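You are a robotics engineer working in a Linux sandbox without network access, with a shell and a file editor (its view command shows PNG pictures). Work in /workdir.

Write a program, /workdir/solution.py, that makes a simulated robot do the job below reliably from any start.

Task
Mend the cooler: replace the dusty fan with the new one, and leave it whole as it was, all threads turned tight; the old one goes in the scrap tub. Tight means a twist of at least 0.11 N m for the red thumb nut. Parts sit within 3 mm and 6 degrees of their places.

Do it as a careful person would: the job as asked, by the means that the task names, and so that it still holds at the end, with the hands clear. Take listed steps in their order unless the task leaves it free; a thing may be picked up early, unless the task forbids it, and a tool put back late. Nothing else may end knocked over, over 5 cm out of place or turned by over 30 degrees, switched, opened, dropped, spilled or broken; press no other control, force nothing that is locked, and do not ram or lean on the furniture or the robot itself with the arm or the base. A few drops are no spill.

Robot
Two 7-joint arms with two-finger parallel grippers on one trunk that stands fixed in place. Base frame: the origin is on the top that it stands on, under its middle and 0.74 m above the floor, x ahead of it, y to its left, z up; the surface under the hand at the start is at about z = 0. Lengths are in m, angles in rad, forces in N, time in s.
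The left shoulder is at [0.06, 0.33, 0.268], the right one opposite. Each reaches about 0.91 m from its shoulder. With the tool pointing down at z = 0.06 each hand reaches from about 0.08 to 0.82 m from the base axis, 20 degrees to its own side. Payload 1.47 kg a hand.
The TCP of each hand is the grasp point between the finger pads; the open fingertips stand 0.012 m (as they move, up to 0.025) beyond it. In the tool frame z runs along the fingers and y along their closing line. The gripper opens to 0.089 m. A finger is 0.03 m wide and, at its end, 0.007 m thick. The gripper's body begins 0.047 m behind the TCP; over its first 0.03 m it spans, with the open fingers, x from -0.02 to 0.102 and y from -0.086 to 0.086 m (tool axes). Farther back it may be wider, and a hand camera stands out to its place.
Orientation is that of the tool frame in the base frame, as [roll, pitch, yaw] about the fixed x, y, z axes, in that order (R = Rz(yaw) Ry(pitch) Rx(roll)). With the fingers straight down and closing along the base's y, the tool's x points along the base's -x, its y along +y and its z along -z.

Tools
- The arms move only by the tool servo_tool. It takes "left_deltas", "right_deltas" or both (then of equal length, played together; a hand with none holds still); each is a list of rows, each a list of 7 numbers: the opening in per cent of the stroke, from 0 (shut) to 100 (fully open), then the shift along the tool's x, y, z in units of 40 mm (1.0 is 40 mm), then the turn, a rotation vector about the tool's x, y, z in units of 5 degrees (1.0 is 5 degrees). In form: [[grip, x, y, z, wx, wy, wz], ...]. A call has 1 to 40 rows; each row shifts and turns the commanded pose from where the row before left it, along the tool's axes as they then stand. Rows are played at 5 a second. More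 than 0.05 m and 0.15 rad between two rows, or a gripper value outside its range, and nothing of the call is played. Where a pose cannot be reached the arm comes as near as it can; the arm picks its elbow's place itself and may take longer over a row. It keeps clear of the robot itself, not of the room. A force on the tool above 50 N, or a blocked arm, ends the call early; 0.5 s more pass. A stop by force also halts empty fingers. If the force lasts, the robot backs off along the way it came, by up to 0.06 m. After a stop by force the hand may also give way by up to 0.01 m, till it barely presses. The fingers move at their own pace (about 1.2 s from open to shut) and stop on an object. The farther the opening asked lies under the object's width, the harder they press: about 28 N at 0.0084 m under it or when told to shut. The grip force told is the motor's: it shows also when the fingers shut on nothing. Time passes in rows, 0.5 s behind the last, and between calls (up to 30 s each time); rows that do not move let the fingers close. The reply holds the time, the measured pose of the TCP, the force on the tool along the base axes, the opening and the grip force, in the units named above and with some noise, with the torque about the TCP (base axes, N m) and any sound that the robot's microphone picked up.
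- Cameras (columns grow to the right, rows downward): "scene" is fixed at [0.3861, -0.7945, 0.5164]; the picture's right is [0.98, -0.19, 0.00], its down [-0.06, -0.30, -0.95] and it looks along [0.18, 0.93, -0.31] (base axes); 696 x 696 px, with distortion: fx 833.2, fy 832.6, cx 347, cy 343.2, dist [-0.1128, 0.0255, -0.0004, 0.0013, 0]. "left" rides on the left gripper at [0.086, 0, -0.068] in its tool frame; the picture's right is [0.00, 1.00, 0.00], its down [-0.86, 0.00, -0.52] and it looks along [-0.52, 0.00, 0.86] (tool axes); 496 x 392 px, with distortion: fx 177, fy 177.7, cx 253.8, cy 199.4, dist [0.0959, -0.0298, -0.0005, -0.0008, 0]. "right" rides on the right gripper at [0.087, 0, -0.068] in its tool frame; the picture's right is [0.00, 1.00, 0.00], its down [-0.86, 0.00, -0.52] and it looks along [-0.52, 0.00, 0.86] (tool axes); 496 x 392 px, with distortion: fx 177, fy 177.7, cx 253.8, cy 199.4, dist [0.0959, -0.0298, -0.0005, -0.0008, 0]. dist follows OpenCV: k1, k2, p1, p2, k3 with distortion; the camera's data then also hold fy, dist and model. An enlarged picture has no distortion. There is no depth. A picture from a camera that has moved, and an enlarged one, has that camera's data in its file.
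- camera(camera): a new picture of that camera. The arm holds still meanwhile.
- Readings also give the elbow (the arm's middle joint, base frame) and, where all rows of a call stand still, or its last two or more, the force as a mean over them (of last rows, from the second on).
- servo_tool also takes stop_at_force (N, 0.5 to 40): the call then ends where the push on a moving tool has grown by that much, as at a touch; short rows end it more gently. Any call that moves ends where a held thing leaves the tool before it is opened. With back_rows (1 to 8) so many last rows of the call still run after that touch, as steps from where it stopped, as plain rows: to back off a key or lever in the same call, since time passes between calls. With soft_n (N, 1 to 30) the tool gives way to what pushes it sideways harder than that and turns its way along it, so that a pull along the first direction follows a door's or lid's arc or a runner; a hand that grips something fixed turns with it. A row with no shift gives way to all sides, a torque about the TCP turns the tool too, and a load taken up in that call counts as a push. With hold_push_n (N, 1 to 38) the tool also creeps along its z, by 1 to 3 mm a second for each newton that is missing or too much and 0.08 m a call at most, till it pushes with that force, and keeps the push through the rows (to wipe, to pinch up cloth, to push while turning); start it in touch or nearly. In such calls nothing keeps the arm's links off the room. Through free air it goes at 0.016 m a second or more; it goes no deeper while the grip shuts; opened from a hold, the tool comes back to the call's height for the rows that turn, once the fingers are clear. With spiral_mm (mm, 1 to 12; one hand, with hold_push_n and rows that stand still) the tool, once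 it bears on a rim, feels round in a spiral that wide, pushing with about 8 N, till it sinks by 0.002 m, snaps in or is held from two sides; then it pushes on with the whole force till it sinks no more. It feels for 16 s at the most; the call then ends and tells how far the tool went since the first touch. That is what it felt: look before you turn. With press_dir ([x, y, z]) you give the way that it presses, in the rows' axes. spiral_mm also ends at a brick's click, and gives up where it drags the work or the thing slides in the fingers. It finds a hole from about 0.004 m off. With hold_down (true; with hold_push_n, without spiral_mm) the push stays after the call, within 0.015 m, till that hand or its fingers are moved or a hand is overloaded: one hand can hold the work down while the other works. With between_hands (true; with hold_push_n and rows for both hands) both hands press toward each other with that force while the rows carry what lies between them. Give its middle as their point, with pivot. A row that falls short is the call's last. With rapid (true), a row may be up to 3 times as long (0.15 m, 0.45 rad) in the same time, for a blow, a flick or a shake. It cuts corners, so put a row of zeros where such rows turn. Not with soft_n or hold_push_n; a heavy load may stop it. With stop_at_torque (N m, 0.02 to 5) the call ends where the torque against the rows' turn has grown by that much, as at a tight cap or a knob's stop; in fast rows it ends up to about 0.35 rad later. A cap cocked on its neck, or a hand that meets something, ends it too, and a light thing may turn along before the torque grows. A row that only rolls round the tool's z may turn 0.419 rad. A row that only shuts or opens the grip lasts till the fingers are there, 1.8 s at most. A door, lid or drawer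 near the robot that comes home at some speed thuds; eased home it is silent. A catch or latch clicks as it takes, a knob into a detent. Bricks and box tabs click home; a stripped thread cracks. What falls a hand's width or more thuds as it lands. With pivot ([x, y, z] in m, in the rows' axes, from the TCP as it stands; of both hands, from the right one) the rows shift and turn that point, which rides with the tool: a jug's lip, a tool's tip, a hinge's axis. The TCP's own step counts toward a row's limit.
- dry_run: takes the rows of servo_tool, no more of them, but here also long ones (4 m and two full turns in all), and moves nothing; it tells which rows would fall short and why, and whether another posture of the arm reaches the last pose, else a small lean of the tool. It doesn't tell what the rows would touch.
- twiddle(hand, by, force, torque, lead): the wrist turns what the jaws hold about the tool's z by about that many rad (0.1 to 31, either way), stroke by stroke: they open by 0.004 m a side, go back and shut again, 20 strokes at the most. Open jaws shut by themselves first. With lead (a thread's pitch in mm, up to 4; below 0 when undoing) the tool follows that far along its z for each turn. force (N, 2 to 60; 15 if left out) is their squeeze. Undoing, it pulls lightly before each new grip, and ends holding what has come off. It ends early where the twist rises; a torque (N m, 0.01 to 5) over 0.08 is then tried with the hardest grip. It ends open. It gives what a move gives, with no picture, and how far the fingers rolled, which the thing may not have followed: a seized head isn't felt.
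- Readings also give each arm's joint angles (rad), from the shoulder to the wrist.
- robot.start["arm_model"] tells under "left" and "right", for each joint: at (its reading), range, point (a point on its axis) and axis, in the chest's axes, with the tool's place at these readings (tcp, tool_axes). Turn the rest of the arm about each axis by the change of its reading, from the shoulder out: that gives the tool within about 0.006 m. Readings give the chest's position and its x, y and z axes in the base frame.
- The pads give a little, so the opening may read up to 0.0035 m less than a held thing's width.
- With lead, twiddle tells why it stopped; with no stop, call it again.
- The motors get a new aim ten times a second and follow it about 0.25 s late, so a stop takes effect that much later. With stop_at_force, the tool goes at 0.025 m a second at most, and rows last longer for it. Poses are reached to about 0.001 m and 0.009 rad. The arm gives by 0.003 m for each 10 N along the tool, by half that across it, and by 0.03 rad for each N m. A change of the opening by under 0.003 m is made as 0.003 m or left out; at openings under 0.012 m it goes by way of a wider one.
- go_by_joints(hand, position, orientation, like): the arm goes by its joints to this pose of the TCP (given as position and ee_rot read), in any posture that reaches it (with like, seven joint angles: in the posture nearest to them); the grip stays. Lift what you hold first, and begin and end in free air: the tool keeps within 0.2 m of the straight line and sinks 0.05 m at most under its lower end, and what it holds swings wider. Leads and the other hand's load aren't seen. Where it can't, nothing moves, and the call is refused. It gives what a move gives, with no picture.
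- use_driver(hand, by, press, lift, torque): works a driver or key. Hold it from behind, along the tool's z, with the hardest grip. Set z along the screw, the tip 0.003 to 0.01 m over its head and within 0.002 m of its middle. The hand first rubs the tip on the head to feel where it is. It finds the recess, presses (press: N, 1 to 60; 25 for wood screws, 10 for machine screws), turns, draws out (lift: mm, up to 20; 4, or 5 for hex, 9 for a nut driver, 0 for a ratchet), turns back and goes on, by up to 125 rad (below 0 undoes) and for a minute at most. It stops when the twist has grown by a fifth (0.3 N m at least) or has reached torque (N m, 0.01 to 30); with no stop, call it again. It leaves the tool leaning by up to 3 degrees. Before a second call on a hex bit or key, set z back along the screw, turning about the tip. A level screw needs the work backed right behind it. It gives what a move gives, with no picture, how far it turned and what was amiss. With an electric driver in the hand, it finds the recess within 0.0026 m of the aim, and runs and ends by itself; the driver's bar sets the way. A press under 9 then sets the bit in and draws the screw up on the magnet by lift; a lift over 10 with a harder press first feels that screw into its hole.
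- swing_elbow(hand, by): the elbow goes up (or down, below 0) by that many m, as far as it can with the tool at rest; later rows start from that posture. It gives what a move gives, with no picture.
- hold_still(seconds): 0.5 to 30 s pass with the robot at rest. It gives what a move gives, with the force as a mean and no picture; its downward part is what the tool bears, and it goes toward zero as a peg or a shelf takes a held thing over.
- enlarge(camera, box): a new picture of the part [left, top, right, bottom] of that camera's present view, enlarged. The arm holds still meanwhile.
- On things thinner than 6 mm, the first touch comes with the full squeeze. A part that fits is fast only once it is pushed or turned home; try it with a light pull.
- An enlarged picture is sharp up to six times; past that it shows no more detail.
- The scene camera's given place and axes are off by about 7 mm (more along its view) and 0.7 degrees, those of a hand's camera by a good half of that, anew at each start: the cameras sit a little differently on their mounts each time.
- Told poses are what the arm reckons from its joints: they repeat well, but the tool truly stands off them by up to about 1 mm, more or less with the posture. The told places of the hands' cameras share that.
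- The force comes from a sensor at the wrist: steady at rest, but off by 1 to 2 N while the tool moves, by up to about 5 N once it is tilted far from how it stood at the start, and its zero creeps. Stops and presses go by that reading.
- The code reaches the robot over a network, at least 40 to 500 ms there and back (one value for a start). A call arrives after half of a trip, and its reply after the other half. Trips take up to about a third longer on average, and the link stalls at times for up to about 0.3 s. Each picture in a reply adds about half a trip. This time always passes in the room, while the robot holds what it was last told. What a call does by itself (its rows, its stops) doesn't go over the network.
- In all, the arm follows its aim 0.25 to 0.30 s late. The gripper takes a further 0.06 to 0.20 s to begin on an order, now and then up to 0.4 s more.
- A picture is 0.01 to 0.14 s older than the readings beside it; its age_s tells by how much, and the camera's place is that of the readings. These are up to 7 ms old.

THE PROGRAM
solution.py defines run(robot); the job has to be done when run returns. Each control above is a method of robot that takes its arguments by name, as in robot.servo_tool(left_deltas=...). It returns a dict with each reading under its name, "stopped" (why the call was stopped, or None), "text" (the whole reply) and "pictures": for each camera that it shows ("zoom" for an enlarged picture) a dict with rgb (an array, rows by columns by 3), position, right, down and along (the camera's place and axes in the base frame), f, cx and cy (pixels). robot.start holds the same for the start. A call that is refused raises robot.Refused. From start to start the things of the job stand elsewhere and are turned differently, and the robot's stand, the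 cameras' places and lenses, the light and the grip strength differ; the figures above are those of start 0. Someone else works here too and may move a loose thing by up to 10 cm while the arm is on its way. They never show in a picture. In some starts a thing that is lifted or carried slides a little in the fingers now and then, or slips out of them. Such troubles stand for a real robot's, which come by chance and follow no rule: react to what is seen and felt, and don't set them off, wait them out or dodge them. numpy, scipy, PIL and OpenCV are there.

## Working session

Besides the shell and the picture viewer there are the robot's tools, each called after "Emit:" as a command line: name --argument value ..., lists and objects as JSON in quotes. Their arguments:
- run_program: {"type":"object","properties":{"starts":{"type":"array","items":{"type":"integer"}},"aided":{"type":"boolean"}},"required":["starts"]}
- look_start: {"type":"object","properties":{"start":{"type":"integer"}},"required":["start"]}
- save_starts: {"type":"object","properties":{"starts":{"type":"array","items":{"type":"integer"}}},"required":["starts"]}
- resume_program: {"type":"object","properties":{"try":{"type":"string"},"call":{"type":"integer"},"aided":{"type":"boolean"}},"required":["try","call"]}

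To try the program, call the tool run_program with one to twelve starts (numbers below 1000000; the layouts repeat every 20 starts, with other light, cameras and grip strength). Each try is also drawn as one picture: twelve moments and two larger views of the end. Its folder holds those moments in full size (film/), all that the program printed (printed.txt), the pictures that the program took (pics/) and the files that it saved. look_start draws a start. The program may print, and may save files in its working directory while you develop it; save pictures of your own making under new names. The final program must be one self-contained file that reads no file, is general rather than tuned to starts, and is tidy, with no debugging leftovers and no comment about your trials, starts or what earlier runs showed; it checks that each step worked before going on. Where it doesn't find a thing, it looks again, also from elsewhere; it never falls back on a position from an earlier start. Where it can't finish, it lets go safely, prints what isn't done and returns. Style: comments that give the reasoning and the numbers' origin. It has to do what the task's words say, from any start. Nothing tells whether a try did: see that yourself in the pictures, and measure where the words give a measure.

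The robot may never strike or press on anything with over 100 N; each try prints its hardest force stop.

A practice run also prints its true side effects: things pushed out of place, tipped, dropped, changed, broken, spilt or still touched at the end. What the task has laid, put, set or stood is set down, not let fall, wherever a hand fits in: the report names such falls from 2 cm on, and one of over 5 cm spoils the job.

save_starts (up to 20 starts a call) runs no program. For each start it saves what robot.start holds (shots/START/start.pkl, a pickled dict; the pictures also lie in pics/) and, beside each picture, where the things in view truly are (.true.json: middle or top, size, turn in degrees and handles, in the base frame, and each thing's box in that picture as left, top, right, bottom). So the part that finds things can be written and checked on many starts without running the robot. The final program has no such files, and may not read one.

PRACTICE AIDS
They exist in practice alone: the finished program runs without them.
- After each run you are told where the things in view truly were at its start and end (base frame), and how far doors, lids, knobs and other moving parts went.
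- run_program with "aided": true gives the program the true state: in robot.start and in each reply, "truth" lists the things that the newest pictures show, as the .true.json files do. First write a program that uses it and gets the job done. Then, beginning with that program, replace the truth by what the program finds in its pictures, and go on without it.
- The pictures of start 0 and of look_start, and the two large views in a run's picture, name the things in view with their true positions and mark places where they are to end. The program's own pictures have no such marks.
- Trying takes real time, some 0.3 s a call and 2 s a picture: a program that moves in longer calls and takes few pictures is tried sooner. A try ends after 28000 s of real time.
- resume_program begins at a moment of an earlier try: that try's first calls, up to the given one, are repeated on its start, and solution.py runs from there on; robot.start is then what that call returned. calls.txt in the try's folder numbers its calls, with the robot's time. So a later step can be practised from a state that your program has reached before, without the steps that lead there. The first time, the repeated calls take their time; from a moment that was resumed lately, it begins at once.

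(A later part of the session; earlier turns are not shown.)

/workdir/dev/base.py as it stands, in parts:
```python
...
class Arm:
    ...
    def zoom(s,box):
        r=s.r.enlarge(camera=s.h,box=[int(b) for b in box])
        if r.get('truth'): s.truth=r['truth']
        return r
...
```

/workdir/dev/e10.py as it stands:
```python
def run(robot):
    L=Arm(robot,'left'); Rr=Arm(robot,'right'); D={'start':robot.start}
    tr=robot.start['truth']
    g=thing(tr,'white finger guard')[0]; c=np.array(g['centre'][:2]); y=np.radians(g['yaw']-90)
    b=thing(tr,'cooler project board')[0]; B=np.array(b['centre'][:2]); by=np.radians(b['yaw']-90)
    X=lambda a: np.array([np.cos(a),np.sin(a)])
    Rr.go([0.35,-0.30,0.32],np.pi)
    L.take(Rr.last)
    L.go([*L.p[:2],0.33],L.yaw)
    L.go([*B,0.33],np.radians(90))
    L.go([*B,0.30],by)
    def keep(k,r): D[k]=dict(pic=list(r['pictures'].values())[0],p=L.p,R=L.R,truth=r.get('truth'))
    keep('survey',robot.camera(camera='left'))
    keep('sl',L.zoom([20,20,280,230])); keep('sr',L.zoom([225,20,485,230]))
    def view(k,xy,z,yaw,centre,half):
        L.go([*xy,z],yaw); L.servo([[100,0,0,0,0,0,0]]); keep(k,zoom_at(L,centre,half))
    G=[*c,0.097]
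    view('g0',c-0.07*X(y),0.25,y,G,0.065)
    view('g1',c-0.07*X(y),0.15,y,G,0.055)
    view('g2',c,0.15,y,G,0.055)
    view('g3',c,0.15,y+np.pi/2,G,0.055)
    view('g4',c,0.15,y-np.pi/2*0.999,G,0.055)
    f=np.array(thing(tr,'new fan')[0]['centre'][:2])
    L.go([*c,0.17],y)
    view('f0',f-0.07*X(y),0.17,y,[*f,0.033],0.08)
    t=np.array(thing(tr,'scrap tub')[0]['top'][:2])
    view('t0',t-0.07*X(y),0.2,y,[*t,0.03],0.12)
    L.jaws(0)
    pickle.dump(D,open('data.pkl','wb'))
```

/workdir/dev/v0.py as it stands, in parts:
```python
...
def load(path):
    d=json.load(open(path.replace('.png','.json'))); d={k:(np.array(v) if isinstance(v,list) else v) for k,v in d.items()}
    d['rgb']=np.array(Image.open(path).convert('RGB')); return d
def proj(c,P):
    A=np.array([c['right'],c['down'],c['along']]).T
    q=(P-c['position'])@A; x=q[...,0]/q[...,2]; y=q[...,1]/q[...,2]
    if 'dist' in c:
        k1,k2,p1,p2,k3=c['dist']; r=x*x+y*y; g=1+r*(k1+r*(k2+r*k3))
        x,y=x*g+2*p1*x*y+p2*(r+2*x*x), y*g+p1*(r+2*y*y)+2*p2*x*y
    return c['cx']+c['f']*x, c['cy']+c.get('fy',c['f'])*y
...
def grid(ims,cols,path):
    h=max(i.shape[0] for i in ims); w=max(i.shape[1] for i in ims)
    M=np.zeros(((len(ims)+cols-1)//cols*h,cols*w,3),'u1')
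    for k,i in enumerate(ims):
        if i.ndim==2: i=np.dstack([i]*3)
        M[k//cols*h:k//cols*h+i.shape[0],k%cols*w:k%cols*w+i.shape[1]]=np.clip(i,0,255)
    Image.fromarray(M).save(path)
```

View /workdir/view/a.png

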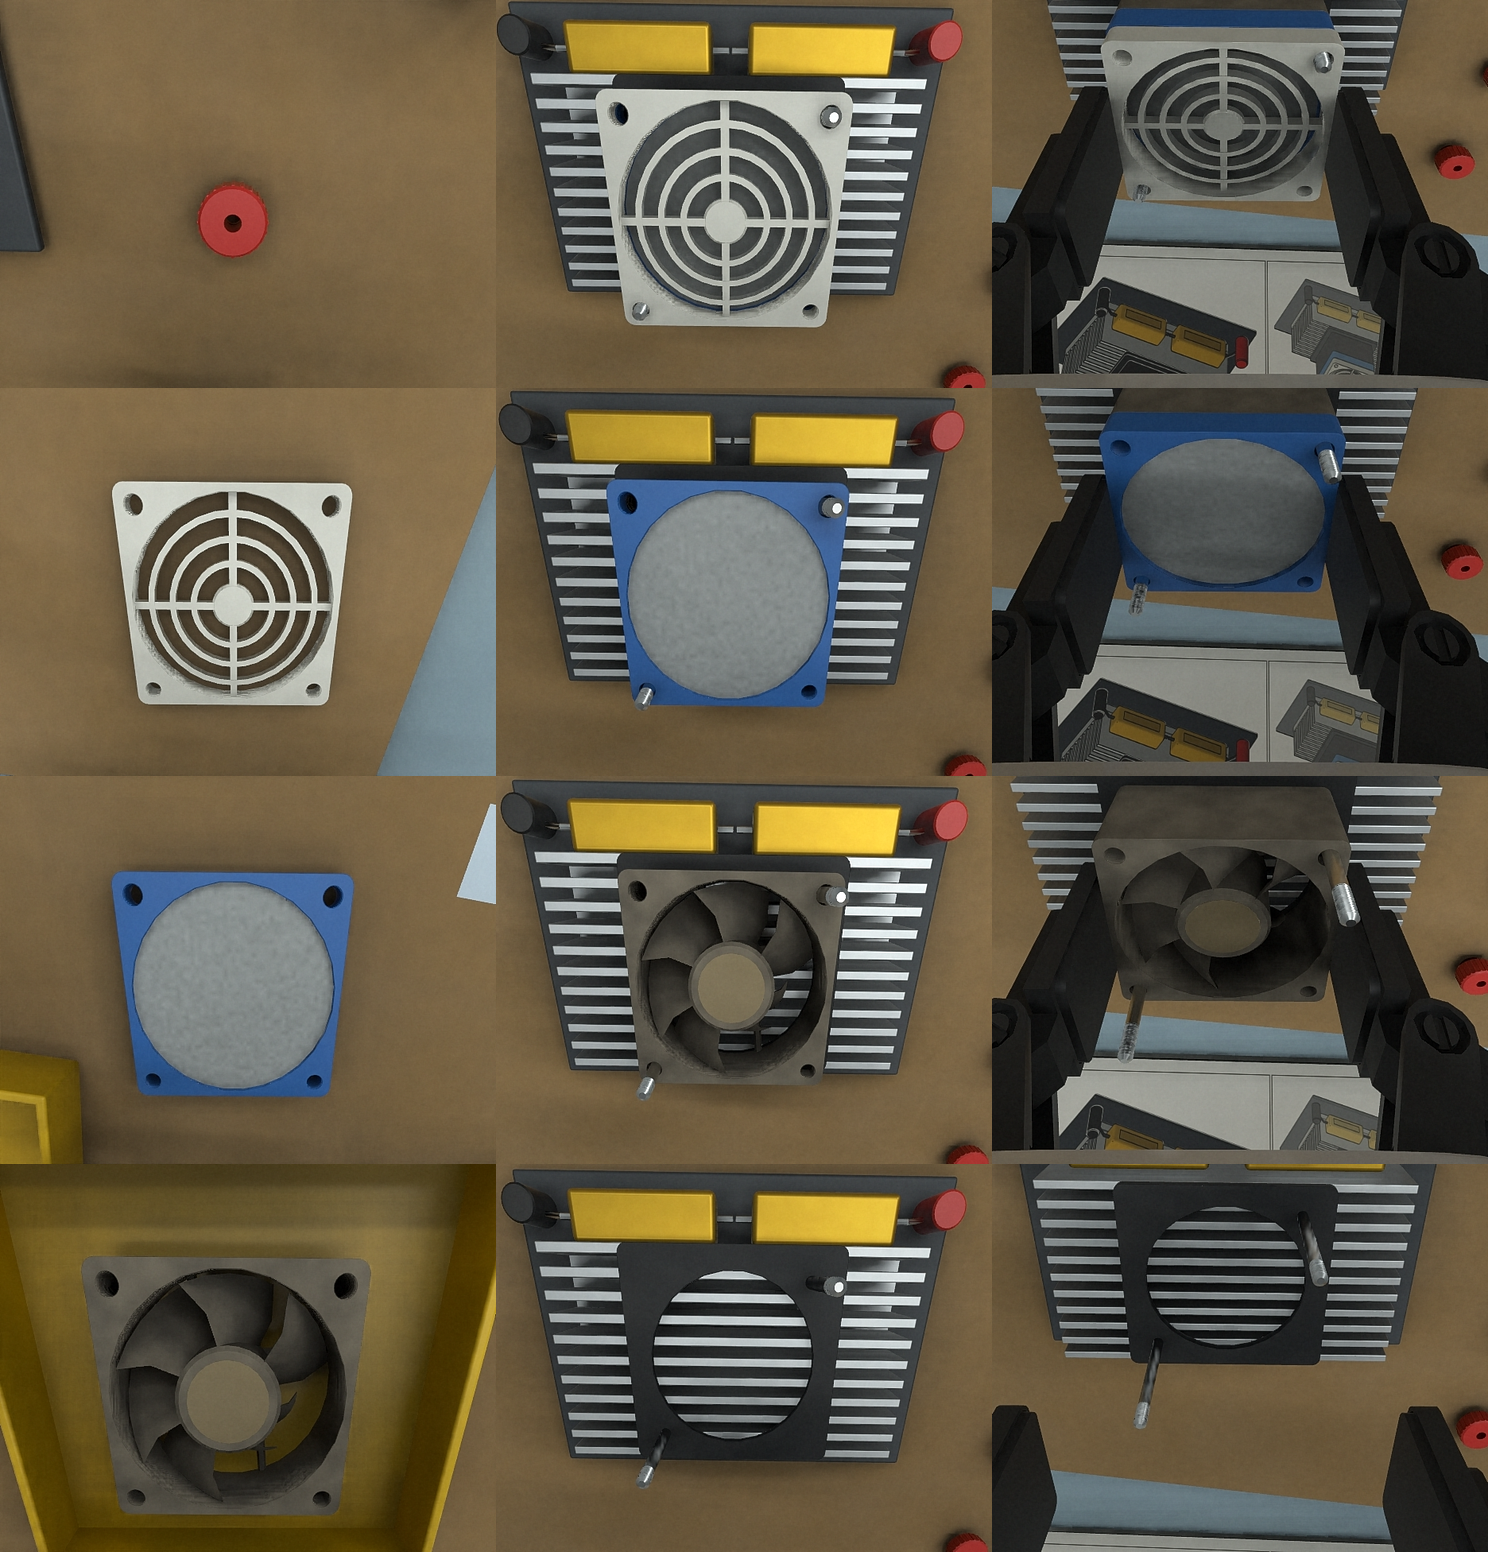

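View /workdir/view/b.png

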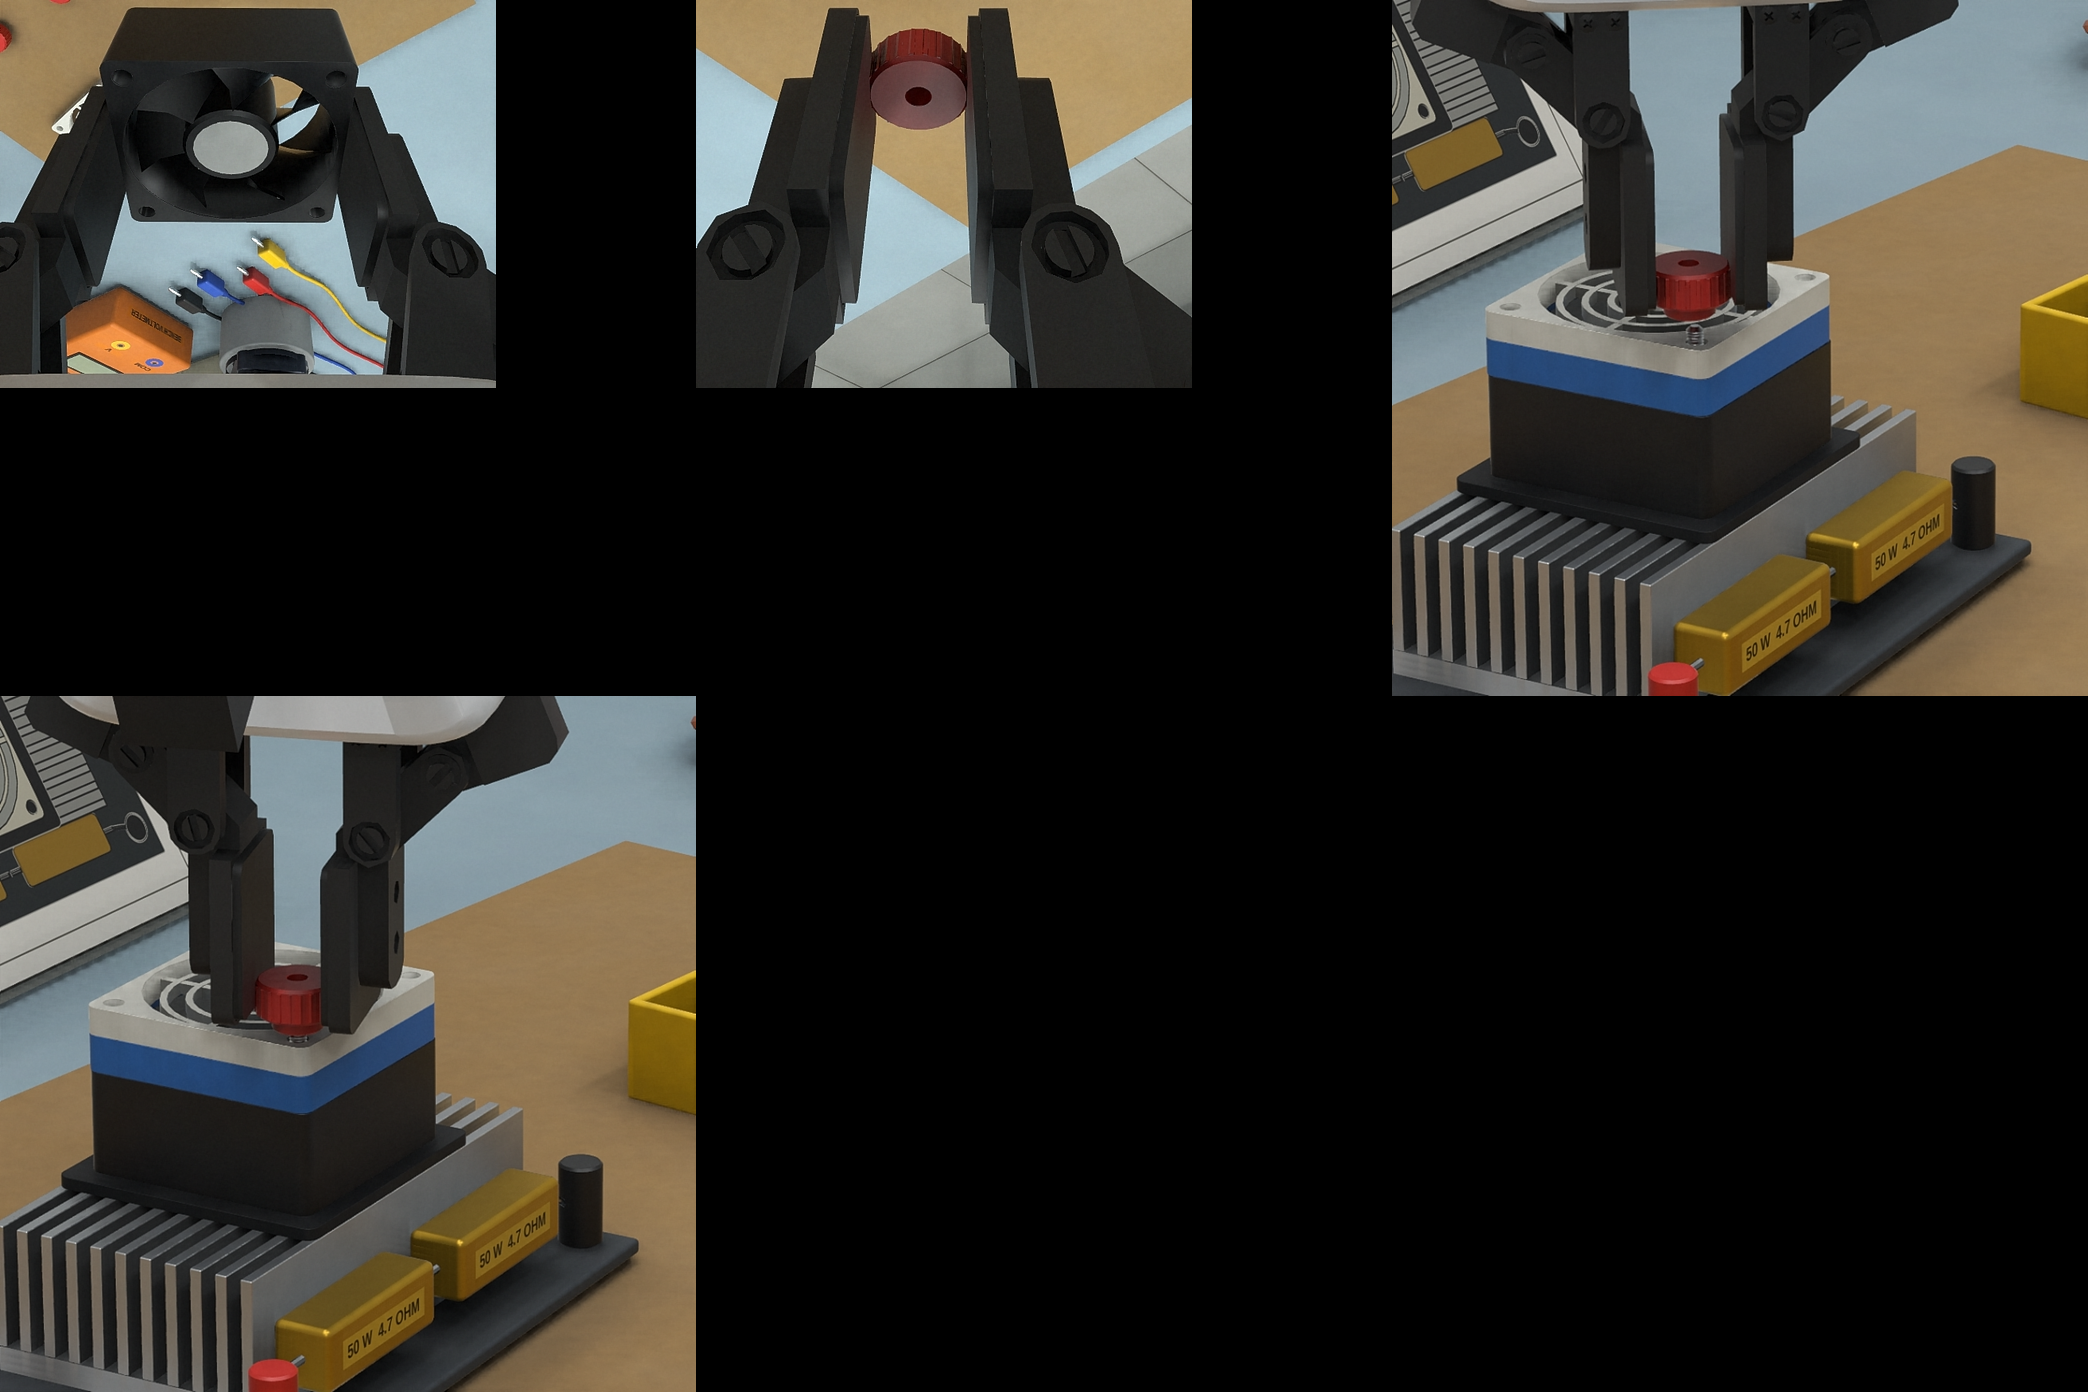

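```bash
mkdir -p /workdir/src; cd /workdir; cat > dev/vis.py <<'E'
import numpy as np, cv2
from scipy.spatial.transform import Rotation
MM=1e-3
def spin(yaw): return Rotation.from_rotvec([0,0,yaw]).as_matrix()
def flat(x,y,z,yaw=0.0):
    T=np.eye(4); T[:3,:3]=spin(yaw); T[:3,3]=x,y,z; return T
def nudge(v):
    T=np.eye(4); T[:3,:3]=Rotation.from_rotvec(v[3:]).as_matrix(); T[:3,3]=v[:3]; return T
def carry(T,P): return P@T[:3,:3].T+T[:3,3]
def yaw_of(T): return np.arctan2(T[1,0],T[0,0])

class View:
    def __init__(s,pic,mount=np.eye(4)):
        s.rgb=pic['rgb'].astype('f4'); s.smooth=cv2.GaussianBlur(s.rgb,(0,0),0.7)
        s.told=np.eye(4); s.told[:3]=np.array([pic[k] for k in ('right','down','along','position')]).T
        s.told[:3,:3]=Rotation.from_matrix(s.told[:3,:3]).as_matrix()
        s.pose=s.told@mount
        s.f=np.array([pic['f'],pic.get('fy',pic['f'])]); s.c=np.array([pic['cx'],pic['cy']]); s.dist=pic.get('dist')
    def pixels(s,P,pose=None):
        T=s.pose if pose is None else pose
        q=(P-T[:3,3])@T[:3,:3]; z=np.maximum(q[...,2],1e-3); x=q[...,0]/z; y=q[...,1]/z
        if s.dist is not None:
            k1,k2,p1,p2,k3=s.dist; r=x*x+y*y; g=1+np.minimum(r,3)*(k1+np.minimum(r,3)*k2)
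            x,y=x*g+2*p1*x*y+p2*(r+2*x*x), y*g+p1*(r+2*y*y)+2*p2*x*y
        return np.stack([x,y],-1)*s.f+s.c
    def sample(s,uv,image=None):
        uv=np.clip(uv,-9,9999).astype('f4'); m=uv.reshape(len(uv),-1,2)
        out=cv2.remap(s.smooth if image is None else image,m,None,cv2.INTER_LINEAR,borderValue=(np.nan,)*3)
        return out.reshape(*uv.shape[:-1],3)
    def plan(s,T,half,res):
        hx,hy=np.broadcast_to(half,2)
        nx,ny=int(hx/res),int(hy/res)
        a,b=np.meshgrid(np.arange(-nx,nx+1)*res,np.arange(-ny,ny+1)*res)
        P=carry(T,np.stack([a,b,0*a],-1))
        px=np.linalg.norm(T[:3,3]-s.pose[:3,3])/s.f[0]
        img=cv2.GaussianBlur(s.rgb,(0,0),max(0.3,0.4*res/px))
        return s.sample(s.pixels(P),img),P

# rows: x y z nx ny wall
def ring(r,z=0,wall=0,at=(0,0),hole=False,n=None):
    n=n or 4*int(np.clip(r*1.2,4,24)); a=(np.arange(n)+.5)*2*np.pi/n; c,s=np.cos(a),np.sin(a); k=-1 if hole else 1
    return np.c_[(at[0]+r*c)*MM,(at[1]+r*s)*MM,0*a+z*MM,k*c,k*s,0*a+wall*MM]
def line(a,b,z=0,wall=0,gap=2.0):
    a,b=np.array(a,float),np.array(b,float); L=np.linalg.norm(b-a); n=max(1,round(L/gap)); t=(np.arange(n)+.5)/n; d=(b-a)/L
    return np.c_[(a+t[:,None]*(b-a))*MM,0*t+z*MM,0*t+d[1],0*t-d[0],0*t+wall*MM]
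def box(hx,hy,z=0,wall=0,at=(0,0),corner=0,gap=2.0,hole=False):
    x,y=at;c=corner
    E=np.vstack([line((x-hx+c,y-hy),(x+hx-c,y-hy),z,wall,gap),line((x+hx,y-hy+c),(x+hx,y+hy-c),z,wall,gap),line((x+hx-c,y+hy),(x-hx+c,y+hy),z,wall,gap),line((x-hx,y+hy-c),(x-hx,y-hy+c),z,wall,gap)])
    if hole: E[:,3:5]*=-1
    return E

def orient(img):
    ok=np.isfinite(img).all(-1); img=np.log(np.nan_to_num(img)+12)
    gx=cv2.Sobel(img,cv2.CV_32F,1,0)/8; gy=cv2.Sobel(img,cv2.CV_32F,0,1)/8
    a=(gx*gx-gy*gy).sum(-1); b=(2*gx*gy).sum(-1); m=(gx*gx+gy*gy).sum(-1)
    w=cv2.erode(ok.astype('f4'),np.ones((3,3)))/(m+0.04**2)
    return np.dstack([a*w,b*w]).astype('f4')

def match(view,E,T,half,res,yaws):
    """best score map over yaws of edge model E near plane pose T"""
    R=np.linalg.norm(E[:,:2],axis=1).max()+2*res; n=int(R/res)
    img,P=view.plan(T,np.array(half)+n*res,res); O=cv2.GaussianBlur(orient(img),(0,0),0.7)
    maps=[]
    for y in yaws:
        S=spin(y)[:2,:2]; ij=np.round(E[:,:2]@S.T/res).astype(int)+n; nn=E[:,3:5]@S.T
        K=np.zeros((2*n+1,2*n+1,2),'f4'); np.add.at(K,(ij[:,1],ij[:,0]),np.c_[nn[:,0]**2-nn[:,1]**2,2*nn[:,0]*nn[:,1]]/len(E))
        maps.append(cv2.matchTemplate(O,K,cv2.TM_CCORR))
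    maps=np.array(maps); return maps.max(0),np.array(yaws)[maps.argmax(0)]+yaw_of(T),P[n:-n,n:-n]

def edges(view,E,T,reach,cam=None):
    cam=view.pose if cam is None else cam
    P=carry(T,E[:,:3]); eye=carry(np.linalg.inv(T),cam[:3,3])-E[:,:3]
    width=E[:,5]*(eye[:,:2]*E[:,3:5]).sum(1)/np.abs(eye[:,2])
    uv=view.pixels(P,cam); t=view.pixels(P+np.c_[-E[:,4],E[:,3],0*E[:,0]]@T[:3,:3].T*1e-4,cam)-uv
    t/=np.linalg.norm(t,axis=1,keepdims=True)+1e-12; n=np.c_[t[:,1],-t[:,0]]
    scale=view.f[0]/np.median((P-cam[:3,3])@cam[:3,2])
    r=max(reach*scale,1.5); st=np.arange(-np.ceil(r)-1,np.ceil(r)+1.1,0.5); al=np.linspace(-1,1,3)*max(0.4*MM*scale,0.7)
    prof=view.sample(uv[:,None,None]+st[:,None,None]*n[:,None,None]+al[:,None]*t[:,None,None]).mean(2)
    seen=np.isfinite(prof).all((1,2))&((width<0.15*MM)|(width>1.2*MM))
    prof=np.nan_to_num(prof)
    slope=np.linalg.norm(prof[:,2:]-prof[:,:-2],axis=-1); st=st[2:-2]
    a,b,c=slope[:,:-2],slope[:,1:-1],slope[:,2:]
    merit=np.where((b>=a)&(b>c),np.sqrt(b),0)*np.exp(-(st/r)**2)
    k=merit.argmax(1); i=np.arange(len(E)); a,b,c=a[i,k],b[i,k],c[i,k]
    off=st[k]+0.25*(a-c)/np.minimum(a-2*b+c,-1e-6)
    w=seen*(merit[i,k]>0)*b**2/(b**2+5.0**2)
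    off=np.where(w>0,off,0)
    return uv+off[:,None]*n, n/scale, w, seen

def solve(views,model,sigma,reaches=(1.5,1.0,0.6,0.5),x0=None,found=None):
    """model(x)->(E,T,mount or None); sigma prior"""
    x=np.zeros(len(sigma)) if x0 is None else np.array(x0,float)
    def cam(v,M): return v.pose if M is None else v.told@M
    for reach in reaches:
        E,T,M=model(x)
        F=found or [edges(v,E,T,reach*MM,cam(v,M)) for v in views]; first=found; found=None
        w=np.concatenate([f[2] for f in F])
        def res(x):
            E,T,M=model(x); P=carry(T,E[:,:3])
            return np.concatenate([((v.pixels(P,cam(v,M))-f[0])*f[1]).sum(1) for v,f in zip(views,F)])
        for it in range(4):
            r=res(x); J=np.array([(res(x+d)-r)/1e-6 for d in np.eye(len(x))*1e-6]).T
            c=reach*MM*0.4 if not(first and it<2) else 1
            W=w/(1+(r/c)**2)**2/(0.5*MM)**2
            H=J.T@(J*W[:,None])+np.diag(1/np.square(sigma))
            x=x-np.linalg.solve(H,J.T@(W*r)+x/np.square(sigma))
    r=res(x); seen=np.concatenate([f[3] for f in F])
    return x,(w*(np.abs(r)<0.35*MM)).sum()/max(seen.sum(),1),r,w
E
cat > dev/t1.py <<'E'
import sys; sys.path.insert(0,'dev')
from vis import *
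import pickle,glob,time
from v0 import grid
np.set_printoptions(precision=2,suppress=True,linewidth=200)
def guard(p=np.zeros(14)):
    p=p*1000
    E=[box(30+p[0],30+p[0],0,7,corner=3.5),ring(27.8+p[1],0,7,hole=True),ring(5.5+p[2],p[9],1.5)]
    for k,r in enumerate((11.3,16.7,22.2)):
        E+=[ring(r+p[3+k]+0.85+p[6],p[9],1.5),ring(r+p[3+k]-0.85-p[6],p[9],1.5,hole=True)]
    return E
def G(p=np.zeros(14)):
    q=p*1000; p=q
    E=[box(30,30,0,7,corner=3.5),ring(27.8+p[1],0,7,hole=True,n=80),ring(5.5+p[2],p[9],1.5,n=24)]
    for k,r in enumerate((11.3,16.7,22.2)):
        E+=[ring(r+p[3+k]+0.85+p[6],p[9],1.5,n=48),ring(r+p[3+k]-0.85-p[6],p[9],1.5,hole=True,n=48)]
    for a in ((25+p[7],-25-p[7]),(-25-p[7],25+p[7])): E.append(ring(2.3+p[8],0,7,at=a,hole=True,n=16))
    for a in ((25+p[7],25+p[7]),(-25-p[7],-25-p[7])): E+=[ring(9.4+p[10],12+p[11],8,at=a,n=40),ring(2.3+p[12],12+p[11],8,at=a,hole=True,n=16)]
    return np.vstack(E)
out={}
for f in sorted(glob.glob('runs/014_*/data.pkl')):
    D=pickle.load(open(f,'rb')); g=[t for t in D['start']['truth'] if t['name']=='white finger guard'][0]
    T0=flat(*g['centre'][:2],0.094,np.radians(g['yaw'])); E=G(); views=[View(D[k]['pic']) for k in ['g0','g1','g2','g3','g4']]
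    t=time.time(); found=[]; ss=[]
    for v in views:
        S,Y,P=match(v,E[E[:,2]==0],T0,0.015,0.0005,np.radians([-2,0,2])); k=np.unravel_index(S.argmax(),S.shape); T=flat(*P[k],Y[k])
        x,q,_,_=solve([v],lambda x:(E,T@nudge(x),None),[.01,.01,.005,.01,.01,.1]); found.append(edges(v,E,T@nudge(x),0.5*MM)); ss+=[S.max(),q]
    m=lambda x:(E,T0@nudge([x[0],x[1],0,0,0,x[2]]),nudge(x[3:9]))
    sig=[.05,.05,.2,.005,.005,.005,.01,.01,.01]
    x,q,r,w=solve(views,m,sig,(1,0.6,0.5,0.4),found=found)
    m2=lambda x:(G(x[9:]),*m(x)[1:])
    x2,q2,r2,w2=solve(views,m2,sig+[.002]*14,(0.8,0.6,0.5,0.4),x0=[*x,*np.zeros(14)])
    print(f[9:17],np.array(ss)[::2],'q %.2f %.2f'%(q,q2),x2[:9]*[1e3,1e3,57.3,1e3,1e3,1e3,57.3,57.3,57.3],x2[10:22]*1e3,'mad %.3f'%(np.median(abs(r2[w2>.5]))*1e3))
    out[f]=(x2,m(x2)[1],m(x2)[2])
pickle.dump(out,open('dev/cal.pkl','wb'))
print(np.mean([o[0][9:] for o in out.values()],0)*1e3)
E
time python3 dev/t1.py
```

```text
start0/d [0.68 0.63 0.58 0.61 0.63] q 0.61 0.89 [ 0.56  1.28  0.11 -1.32  2.89  4.68 -0.39  0.3   0.42] [ 0.24  0.32 -0.07  0.5   0.97  0.04 -0.03  0.07 -1.94  0.11 -0.68 -0.03] mad 0.055
start10/ [0.72 0.67 0.6  0.66 0.65] q 0.55 0.85 [-0.12 -0.58 -0.03  3.9   0.1  -1.7   0.1  -0.12 -0.33] [ 0.2   0.2  -0.07  0.51  0.98  0.09 -0.04 -0.   -2.    0.1  -0.78  0.01] mad 0.063
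start11/ [0.67 0.49 0.55 0.63 0.62] q 0.52 0.86 [ 0.75  0.09  0.43  1.96  3.6  -3.96  0.08 -0.02 -0.03] [ 0.3   0.32 -0.03  0.56  1.06  0.11  0.05 -0.01 -2.12  0.15 -0.81  0.03] mad 0.072
start12/ [0.7  0.67 0.59 0.62 0.63] q 0.59 0.89 [ 0.73  0.04 -0.48  1.32  0.43 -1.43  0.15 -0.04  0.15] [ 0.3   0.3  -0.04  0.54  1.02  0.02  0.01  0.08 -2.    0.15 -0.71  0.03] mad 0.046
start13/ [0.62 0.44 0.53 0.58 0.6 ] q 0.52 0.89 [ 0.27  0.42 -0.62  1.09  0.35 -6.   -0.29 -0.21  0.16] [ 0.31  0.35 -0.04  0.54  1.02  0.02  0.04  0.08 -1.98  0.15 -0.76  0.07] mad 0.059
start15/ [0.72 0.69 0.62 0.68 0.65] q 0.59 0.88 [ 0.05 -0.36  0.07  2.49  4.7   3.28 -0.49  0.15 -0.46] [ 0.22  0.27 -0.08  0.49  0.96  0.06 -0.08 -0.   -1.92  0.12 -0.71 -0.06] mad 0.071
start17/ [0.63 0.46 0.52 0.58 0.58] q 0.53 0.89 [ 0.17  0.34 -0.21 -4.6   1.64 -5.05 -0.31  0.07 -0.25] [ 0.31  0.3  -0.04  0.54  1.02  0.03  0.02  0.09 -2.    0.15 -0.67  0.02] mad 0.057
start19/ [0.57 0.51 0.51 0.54 0.51] q 0.47 0.87 [ 0.39  0.14  0.08  0.91 -1.62  6.19 -0.71  0.43 -0.01] [ 0.3   0.14 -0.06  0.52  1.    0.06  0.    0.04 -1.95  0.13 -0.71  0.09] mad 0.065
start3/d [0.7  0.64 0.6  0.65 0.65] q 0.62 0.89 [-0.27 -0.44  0.33 -1.49  1.87 -1.09 -0.09  0.3  -0.01] [ 0.3   0.37 -0.05  0.53  1.01  0.05  0.01  0.05 -2.01  0.14 -0.75  0.06] mad 0.065
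start4/d [0.68 0.6  0.57 0.59 0.57] q 0.57 0.87 [-0.17 -0.73  0.01  0.71 -5.46 -0.15 -0.27  0.48  0.12] [ 0.35  0.27 -0.04  0.55  1.03  0.03  0.04  0.1  -1.99  0.15 -0.75  0.03] mad 0.050
start7/d [0.57 0.51 0.51 0.5  0.5 ] q 0.34 0.72 [ 0.44  1.32 -0.56  0.92 -1.76  5.81 -0.03 -0.13  0.21] [-0.43  0.31 -0.08  0.49 -0.94  0.08 -0.08 -0.3  -0.61  0.12  0.5  -0.06] mad 0.083
start8/d [0.7  0.62 0.6  0.64 0.64] q 0.53 0.88 [ 0.41 -0.21 -0.23 -2.17  0.05 -3.04 -0.02  0.01 -0.11] [ 0.31  0.27 -0.04  0.56  1.04  0.05  0.03  0.06 -2.06  0.17 -0.73  0.01] mad 0.062
[ 0.    0.23  0.28 -0.05  0.53  0.85  0.05 -0.    0.02 -1.88  0.14 -0.63  0.02  0.  ]
real	0m7.024s
user	0m11.372s
sys	0m0.139s
```

```bash
cd /workdir; cat > dev/t2.py <<'E'
import sys; sys.path.insert(0,'dev')
from vis import *
import pickle,glob,time
from v0 import grid,load
cal=pickle.load(open('dev/cal.pkl','rb'))
f='runs/014_start3/data.pkl'; D=pickle.load(open(f,'rb')); x,T,M=cal[f]
def gridded(v,T,half,res):
    im=np.nan_to_num(v.plan(T,half,res)[0]).clip(0,255).astype('u1').copy(); h,w=im.shape[:2]
    for k in range(-9,10):
        d=int(round(k*0.01/res))
        for j in range(-9,10):
            e=int(round(j*0.01/res)); cv2.circle(im,(w//2+d,h//2+e),2 if k and j else 3,(255,0,255) if k and j else (0,255,0),-1)
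    return im
ims=[gridded(View(D['g0']['pic'],M),T@flat(0,0,z-0.094),(0.085,0.065),0.00022) for z in (0.049,0.03)]
fs=sorted(glob.glob('runs/007_start2/pics/*zoom.png'))
import json
tr=json.load(open(glob.glob('shots/2/pics/*scene.true.json')[0])); tr=tr if isinstance(tr,list) else tr.get('things',tr)
g=[t for t in tr if t['name']=='white finger guard'][0]; print(g)
for i in (20,21): ims.append(gridded(View(load(fs[i])),flat(*g['centre'][:2],0.053,np.radians(g['yaw'])),(0.085,0.065),0.00022))
grid(ims,2,'view/a.png')
E
python3 dev/t2.py
```

```text
{'name': 'white finger guard', 'centre': [0.517, 0.276, 0.09], 'size': [0.06, 0.06, 0.007], 'yaw': 53.0, 'tilt': 0, 'foot_top_z': [0.087, 0.094], 'box': [251, 359, 309, 382]}
```

View /workdir/view/a.png

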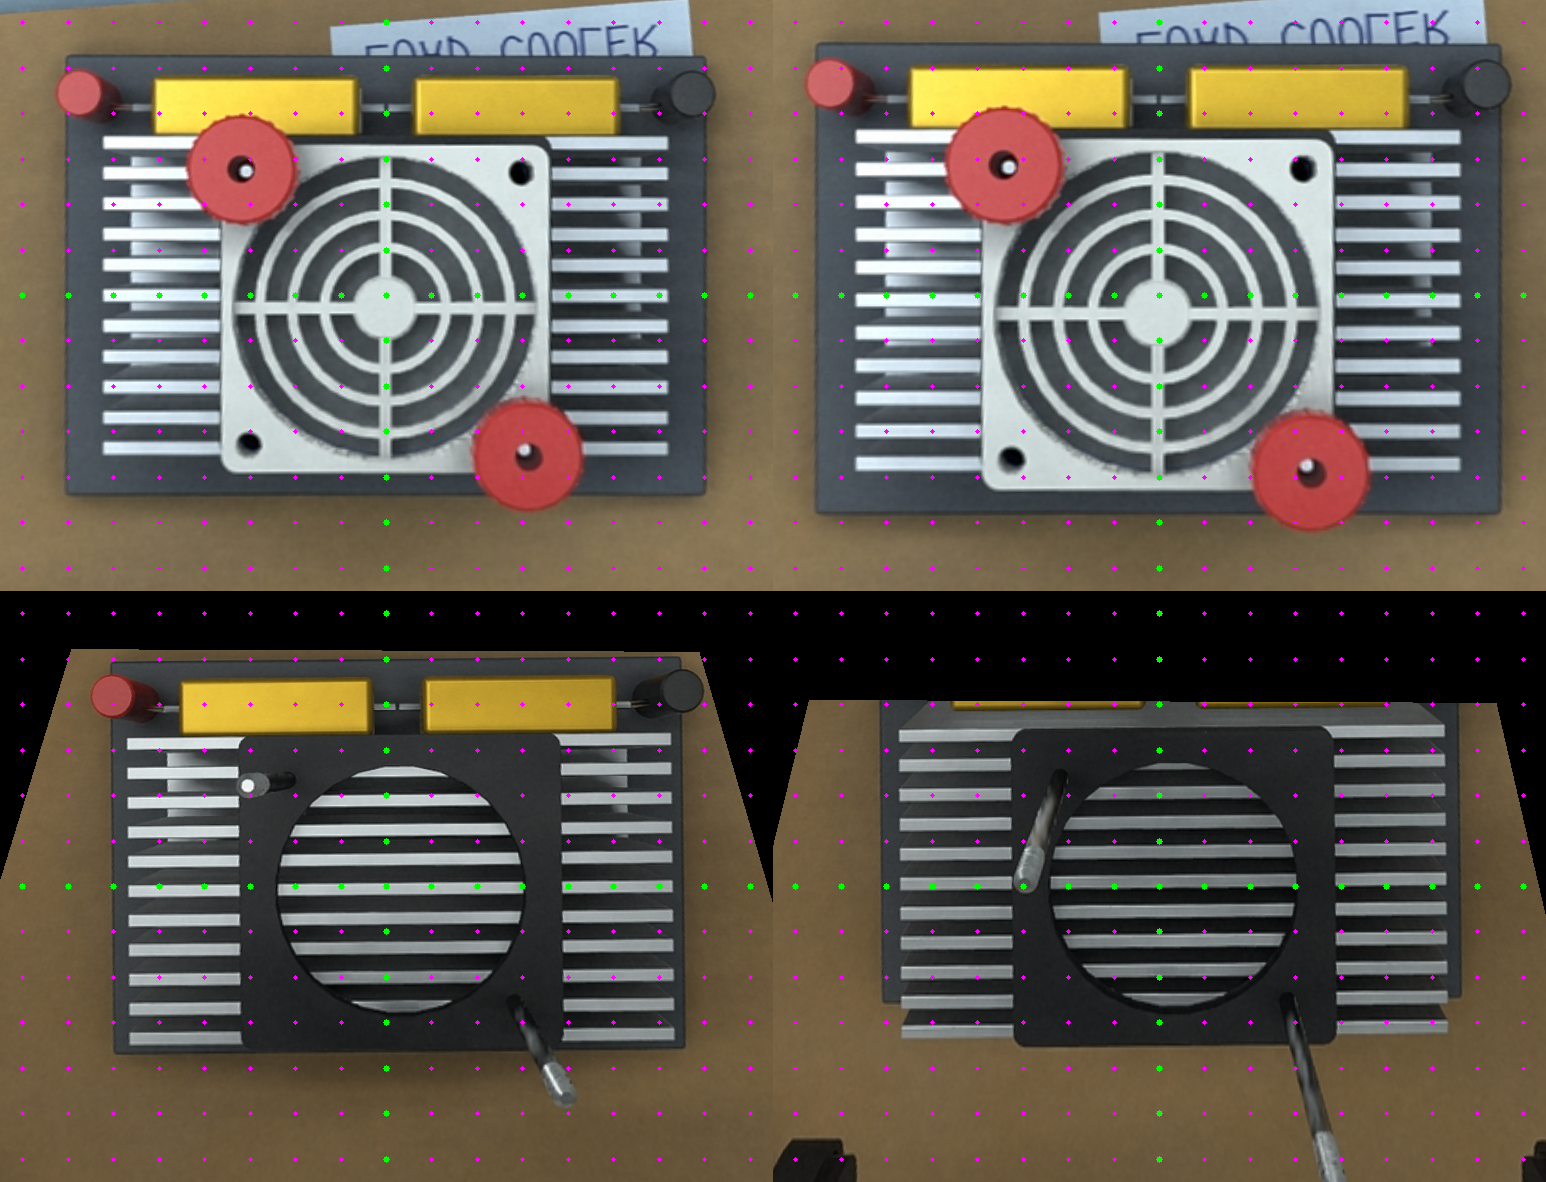

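```bash
cd /workdir; cat > dev/t3.py <<'E'
import sys; sys.path.insert(0,'dev')
from vis import *
import pickle,glob,time
from v0 import grid,load
np.set_printoptions(precision=2,suppress=True,linewidth=200)
cal=pickle.load(open('dev/cal.pkl','rb'))
def nl(a,b,n,z,wall):
    L=np.linalg.norm(np.subtract(b,a)); return line(a,b,z,wall,gap=L/n)
def fins(p):
    p=p*1e3; z=49-94+p[0]; pitch=6.7+p[1]/5; hw=1.35+p[2]; hl=62+p[3]; E=[]
    for k in range(-5,6):
        y=k*pitch+p[4]
        for a,b in ((47,60),(-60,-47)):
            E+=[nl((a,y-hw),(b,y-hw),4,z,30),nl((b,y+hw),(a,y+hw),4,z,30)]
        E+=[nl((hl+p[5],y-0.6),(hl+p[5],y+0.6),2,z,30),nl((-hl+p[5],y+0.6),(-hl+p[5],y-0.6),2,z,30)]
    return np.vstack(E)
def fan(p):
    p=p*1e3; E=[box(30,30,0,25,corner=3.5),ring(28+p[0],0,25,hole=True,n=80),ring(10+p[1],p[2]-1,0,n=40),ring(12+p[3],p[2]-1,10,n=40)]
    for a in ((25,25),(-25,25),(25,-25),(-25,-25)): E.append(ring(2.35+p[4],0,25,at=a,hole=True,n=16))
    return np.vstack(E)
def tub(p):
    p=p*1e3
    return np.vstack([box(58,52,0,28,gap=4,corner=2)+0,box(55,49,0,24,hole=True,gap=4,corner=2)])
A=[];B=[]
for f,(x,T,M) in cal.items():
    if 'start7' in f: continue
    D=pickle.load(open(f,'rb')); views=[View(D[k]['pic'],M) for k in ['g0','g1','g2','g3','g4']]
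    x,q,r,w=solve(views,lambda x:(fins(x),T,None),[.003]*6,(1.5,1,1,.6,.5,.5)); A.append(x*1e3)
    g=[t for t in D['start']['truth'] if t['name']=='new fan'][0]
    v=View(D['f0']['pic'],M); T0=flat(*g['centre'][:2],0.033,np.radians(g['yaw'])); E=fan(np.zeros(5))
    S,Y,P=match(v,E,T0,0.015,0.0005,np.radians([-2,0,2])); k=np.unravel_index(S.argmax(),S.shape); T1=flat(*P[k],Y[k])
    y,q2,r,w=solve([v],lambda x:(fan(x[4:]),T1@nudge([*x[:3],0,0,x[3]]),None),[.01,.01,.01,.1]+[.002]*5); B.append(y*1e3)
    print(f[9:16],x*1e3,'%.2f |'%q,((T1@nudge([*y[:3],0,0,y[3]]))[:3,3]-T0[:3,3])*1e3,y[4:]*1e3,'%.2f %.2f'%(S.max(),q2))
print(np.median(A,0),np.median(B,0))
E
python3 dev/t3.py
```

```text
start0/ [ 1.18 -0.11  0.04 -0.28 -0.1  -0.04] 0.81 | [0.76 1.   0.49] [-0.03 -0.03  0.38 -0.04  0.01] 0.89 0.93
start10 [ 1.12 -0.13  0.1  -0.23 -0.11  0.01] 0.78 | [ 0.07 -0.36 -1.14] [ 0.07  0.09  0.2   0.19 -0.09] 0.92 0.88
start11 [ 0.56  0.07  0.12  0.13 -0.04  0.02] 0.78 | [0.55 0.52 0.22] [-0.08  0.08  0.36  0.13 -0.13] 0.89 0.86
start12 [ 1.12 -0.06  0.02 -0.2  -0.15 -0.05] 0.82 | [ 0.35 -0.53  0.62] [ 0.01 -0.04  0.22 -0.05  0.06] 0.89 0.90
start13 [ 1.38 -0.05 -0.01 -0.28  0.03  0.01] 0.83 | [-0.41 -0.11 -0.24] [ 0.09 -0.01 -0.04  0.01  0.06] 0.89 0.90
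start15 [ 1.   -0.1   0.03 -0.22 -0.05  0.14] 0.78 | [0.03 0.09 0.12] [-0.02  0.01  0.38  0.03 -0.03] 0.92 0.90
start17 [ 0.76  0.03  0.01 -0.08 -0.05 -0.11] 0.80 | [0.7  0.79 0.41] [ 0.02 -0.04  0.06 -0.03  0.05] 0.88 0.88
start19 [ 0.78  0.01  0.06 -0.09  0.01 -0.24] 0.77 | [-0.19  0.91  0.05] [ 0.02  0.03 -0.01  0.07 -0.03] 0.91 0.87
start3/ [ 1.02 -0.05  0.03 -0.17 -0.02 -0.23] 0.81 | [ 0.14 -0.04  0.2 ] [ 0.01  0.01 -0.11  0.03 -0.  ] 0.91 0.86
start4/ [ 0.78  0.02  0.04 -0.08  0.04 -0.14] 0.79 | [ 0.05 -0.43 -0.71] [ 0.16  0.07 -0.41  0.13  0.01] 0.90 0.88
start8/ [ 0.49  0.06  0.04  0.05 -0.02 -0.17] 0.78 | [ 0.15 -0.04 -0.38] [ 0.12  0.04 -0.07  0.09  0.  ] 0.90 0.90
[ 1.   -0.05  0.04 -0.17 -0.04 -0.05] [-0.06  0.11  0.12  0.33  0.02  0.01  0.06  0.03  0.  ]
```

```bash
cd /workdir; python3 - <<'E'
import pickle,numpy as np
s=pickle.load(open('shots/0/start.pkl','rb'))
for j in s['arm_model']['left']['joints'] if 'joints' in s['arm_model']['left'] else [s['arm_model']['left']]: print(j)
for i in range(20):
    s=pickle.load(open(f'shots/{i}/start.pkl','rb')); print(i,s['left_position'],s['right_position'],s['left_ee_rot'][2],s['right_ee_rot'][2],s['left_joint angles'][6])
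E
cat dev/e8.py | head -60; grep -h twid runs/007_start2/printed.txt | cut -c1-420 | head -4
```

```text
{'at': [-0.93044, -0.68173, 0.32655, 2.17817, 0.20333, 1.61757, 2.48133], 'range': [[-3.05433, 3.05433], [-2.02458, 2.05949], [-3.05433, 3.05433], [-0.05236, 3.15905], [-3.05433, 3.05433], [-1.65806, 3.10669], [-3.05433, 3.05433]], 'point': [[0.06, 0.33, 0.0], [0.06, 0.33, 0.0], [-0.0503, 0.182, 0.2276], [-0.0137, 0.2029, 0.2589], [0.2627, 0.399, 0.3508], [0.2627, 0.399, 0.3508], [0.3225, 0.4459, 0.2538]], 'axis': [[0.0, 0.0, -1.0], [-0.8018, 0.5976, 0.0], [0.3765, 0.5052, -0.7765], [-0.6106, 0.7657, 0.2021], [-0.787, -0.6152, -0.047], [-0.6159, 0.7878, 0.0005], [0.0001, -0.0005, 1.0]], 'slides': [False, False, False, False, False, False, False], 'tcp': [0.3225, 0.446, 0.104], 'tool_axes': [[-1.0, -0.0032, 0.0001], [-0.0032, 1.0, 0.0005], [-0.0001, 0.0005, -1.0]]}
0 [0.3226, 0.446, 0.372] [0.3886, 0.0474, 0.3079] -3.138 3.14 2.482
1 [0.4575, 0.4611, 0.3273] [0.4619, 0.0284, 0.3108] -3.14 -3.141 2.609
2 [0.372, 0.5381, 0.3619] [0.4984, 0.0051, 0.3049] 3.14 -3.141 2.435
3 [0.3875, 0.3904, 0.3646] [0.4619, 0.025, 0.3421] -3.142 -3.136 2.628
4 [0.3716, 0.4609, 0.3008] [0.4618, 0.023, 0.2805] -3.141 -3.142 2.525
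5 [0.4108, 0.4383, 0.2652] [0.4991, 0.0066, 0.3358] -3.141 3.141 2.669
6 [0.3435, 0.5128, 0.3717] [0.3878, 0.0558, 0.3204] -3.141 3.142 2.473
7 [0.4405, 0.4593, 0.3668] [0.4625, 0.0184, 0.3046] -3.142 -3.14 2.559
8 [0.4009, 0.4998, 0.2663] [0.4623, -0.0306, 0.2788] 3.142 3.141 2.473
9 [0.3792, 0.5164, 0.2989] [0.463, 0.0085, 0.3355] -3.141 -3.141 2.541
10 [0.3668, 0.4851, 0.3722] [0.5133, 0.0023, 0.2707] 3.141 3.141 2.56
11 [0.3905, 0.5083, 0.3013] [0.3892, 0.0403, 0.3236] 3.14 -3.142 2.438
12 [0.3513, 0.38, 0.3327] [0.4558, 0.0803, 0.2624] -3.142 -3.141 2.625
13 [0.4201, 0.4883, 0.3323] [0.4631, 0.0008, 0.3531] -3.14 -3.141 2.573
14 [0.3562, 0.3979, 0.3398] [0.3856, 0.0717, 0.3302] -3.141 3.141 2.738
15 [0.3884, 0.5098, 0.3221] [0.462, 0.0287, 0.2999] -3.141 -3.142 2.487
16 [0.4434, 0.4677, 0.2909] [0.4627, 0.0008, 0.3677] -3.141 -3.14 2.546
17 [0.4336, 0.4719, 0.2872] [0.3862, 0.0656, 0.3549] -3.142 3.142 2.695
18 [0.4027, 0.4984, 0.3011] [0.3905, 0.0315, 0.3007] 3.141 3.141 2.576
19 [0.4019, 0.4892, 0.2632] [0.4616, 0.0286, 0.3535] -3.142 -3.142 2.505
def run(robot):
    L=Arm(robot,'left'); L.grip=0.014/0.0887*100
    L.go(L.p-[0,0,0.0005],L.yaw)
    for k in range(4):
        r=L.twiddle(by=31,lead=0.7,force=15,torque=0.16)
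        L.show('red thumb nut','dummy load')
        if 'stopped:' in r['text']: break
    print({k:v for k,v in r.items() if not k.startswith(('left','right','chest','text','truth'))})
    L.jaws(0.0)
    L.take(robot.hold_still(seconds=0.5),'still')
    for k in range(10):
        L.servo([[0,0,0,0,0,0,0.2],[0,0,0,0,0,0,0],[0,0,0,0,0,0,0]],'turn')
        if k%3==0: L.show('red thumb nut','dummy load')
twid    t=249.6 p=[0.5128 0.3099 0.1251] r=[-179.8    0.1  153. ] F=[0.0, 0.0, 0.0] M=[-0.01, -0.01, -0.01] w=0.0288 g=0.0 fingers rolled: -15.882 strokes: 6
twid    t=319.5 p=[0.513  0.3093 0.1321] r=[179.7   0.6 152.9] F=[0.0, 0.4, -0.3] M=[-0.06, -0.01, -0.01] w=0.0187 g=27.9 fingers rolled: -15.708 strokes: 6 stopped: it has come off its thread and is still held
```

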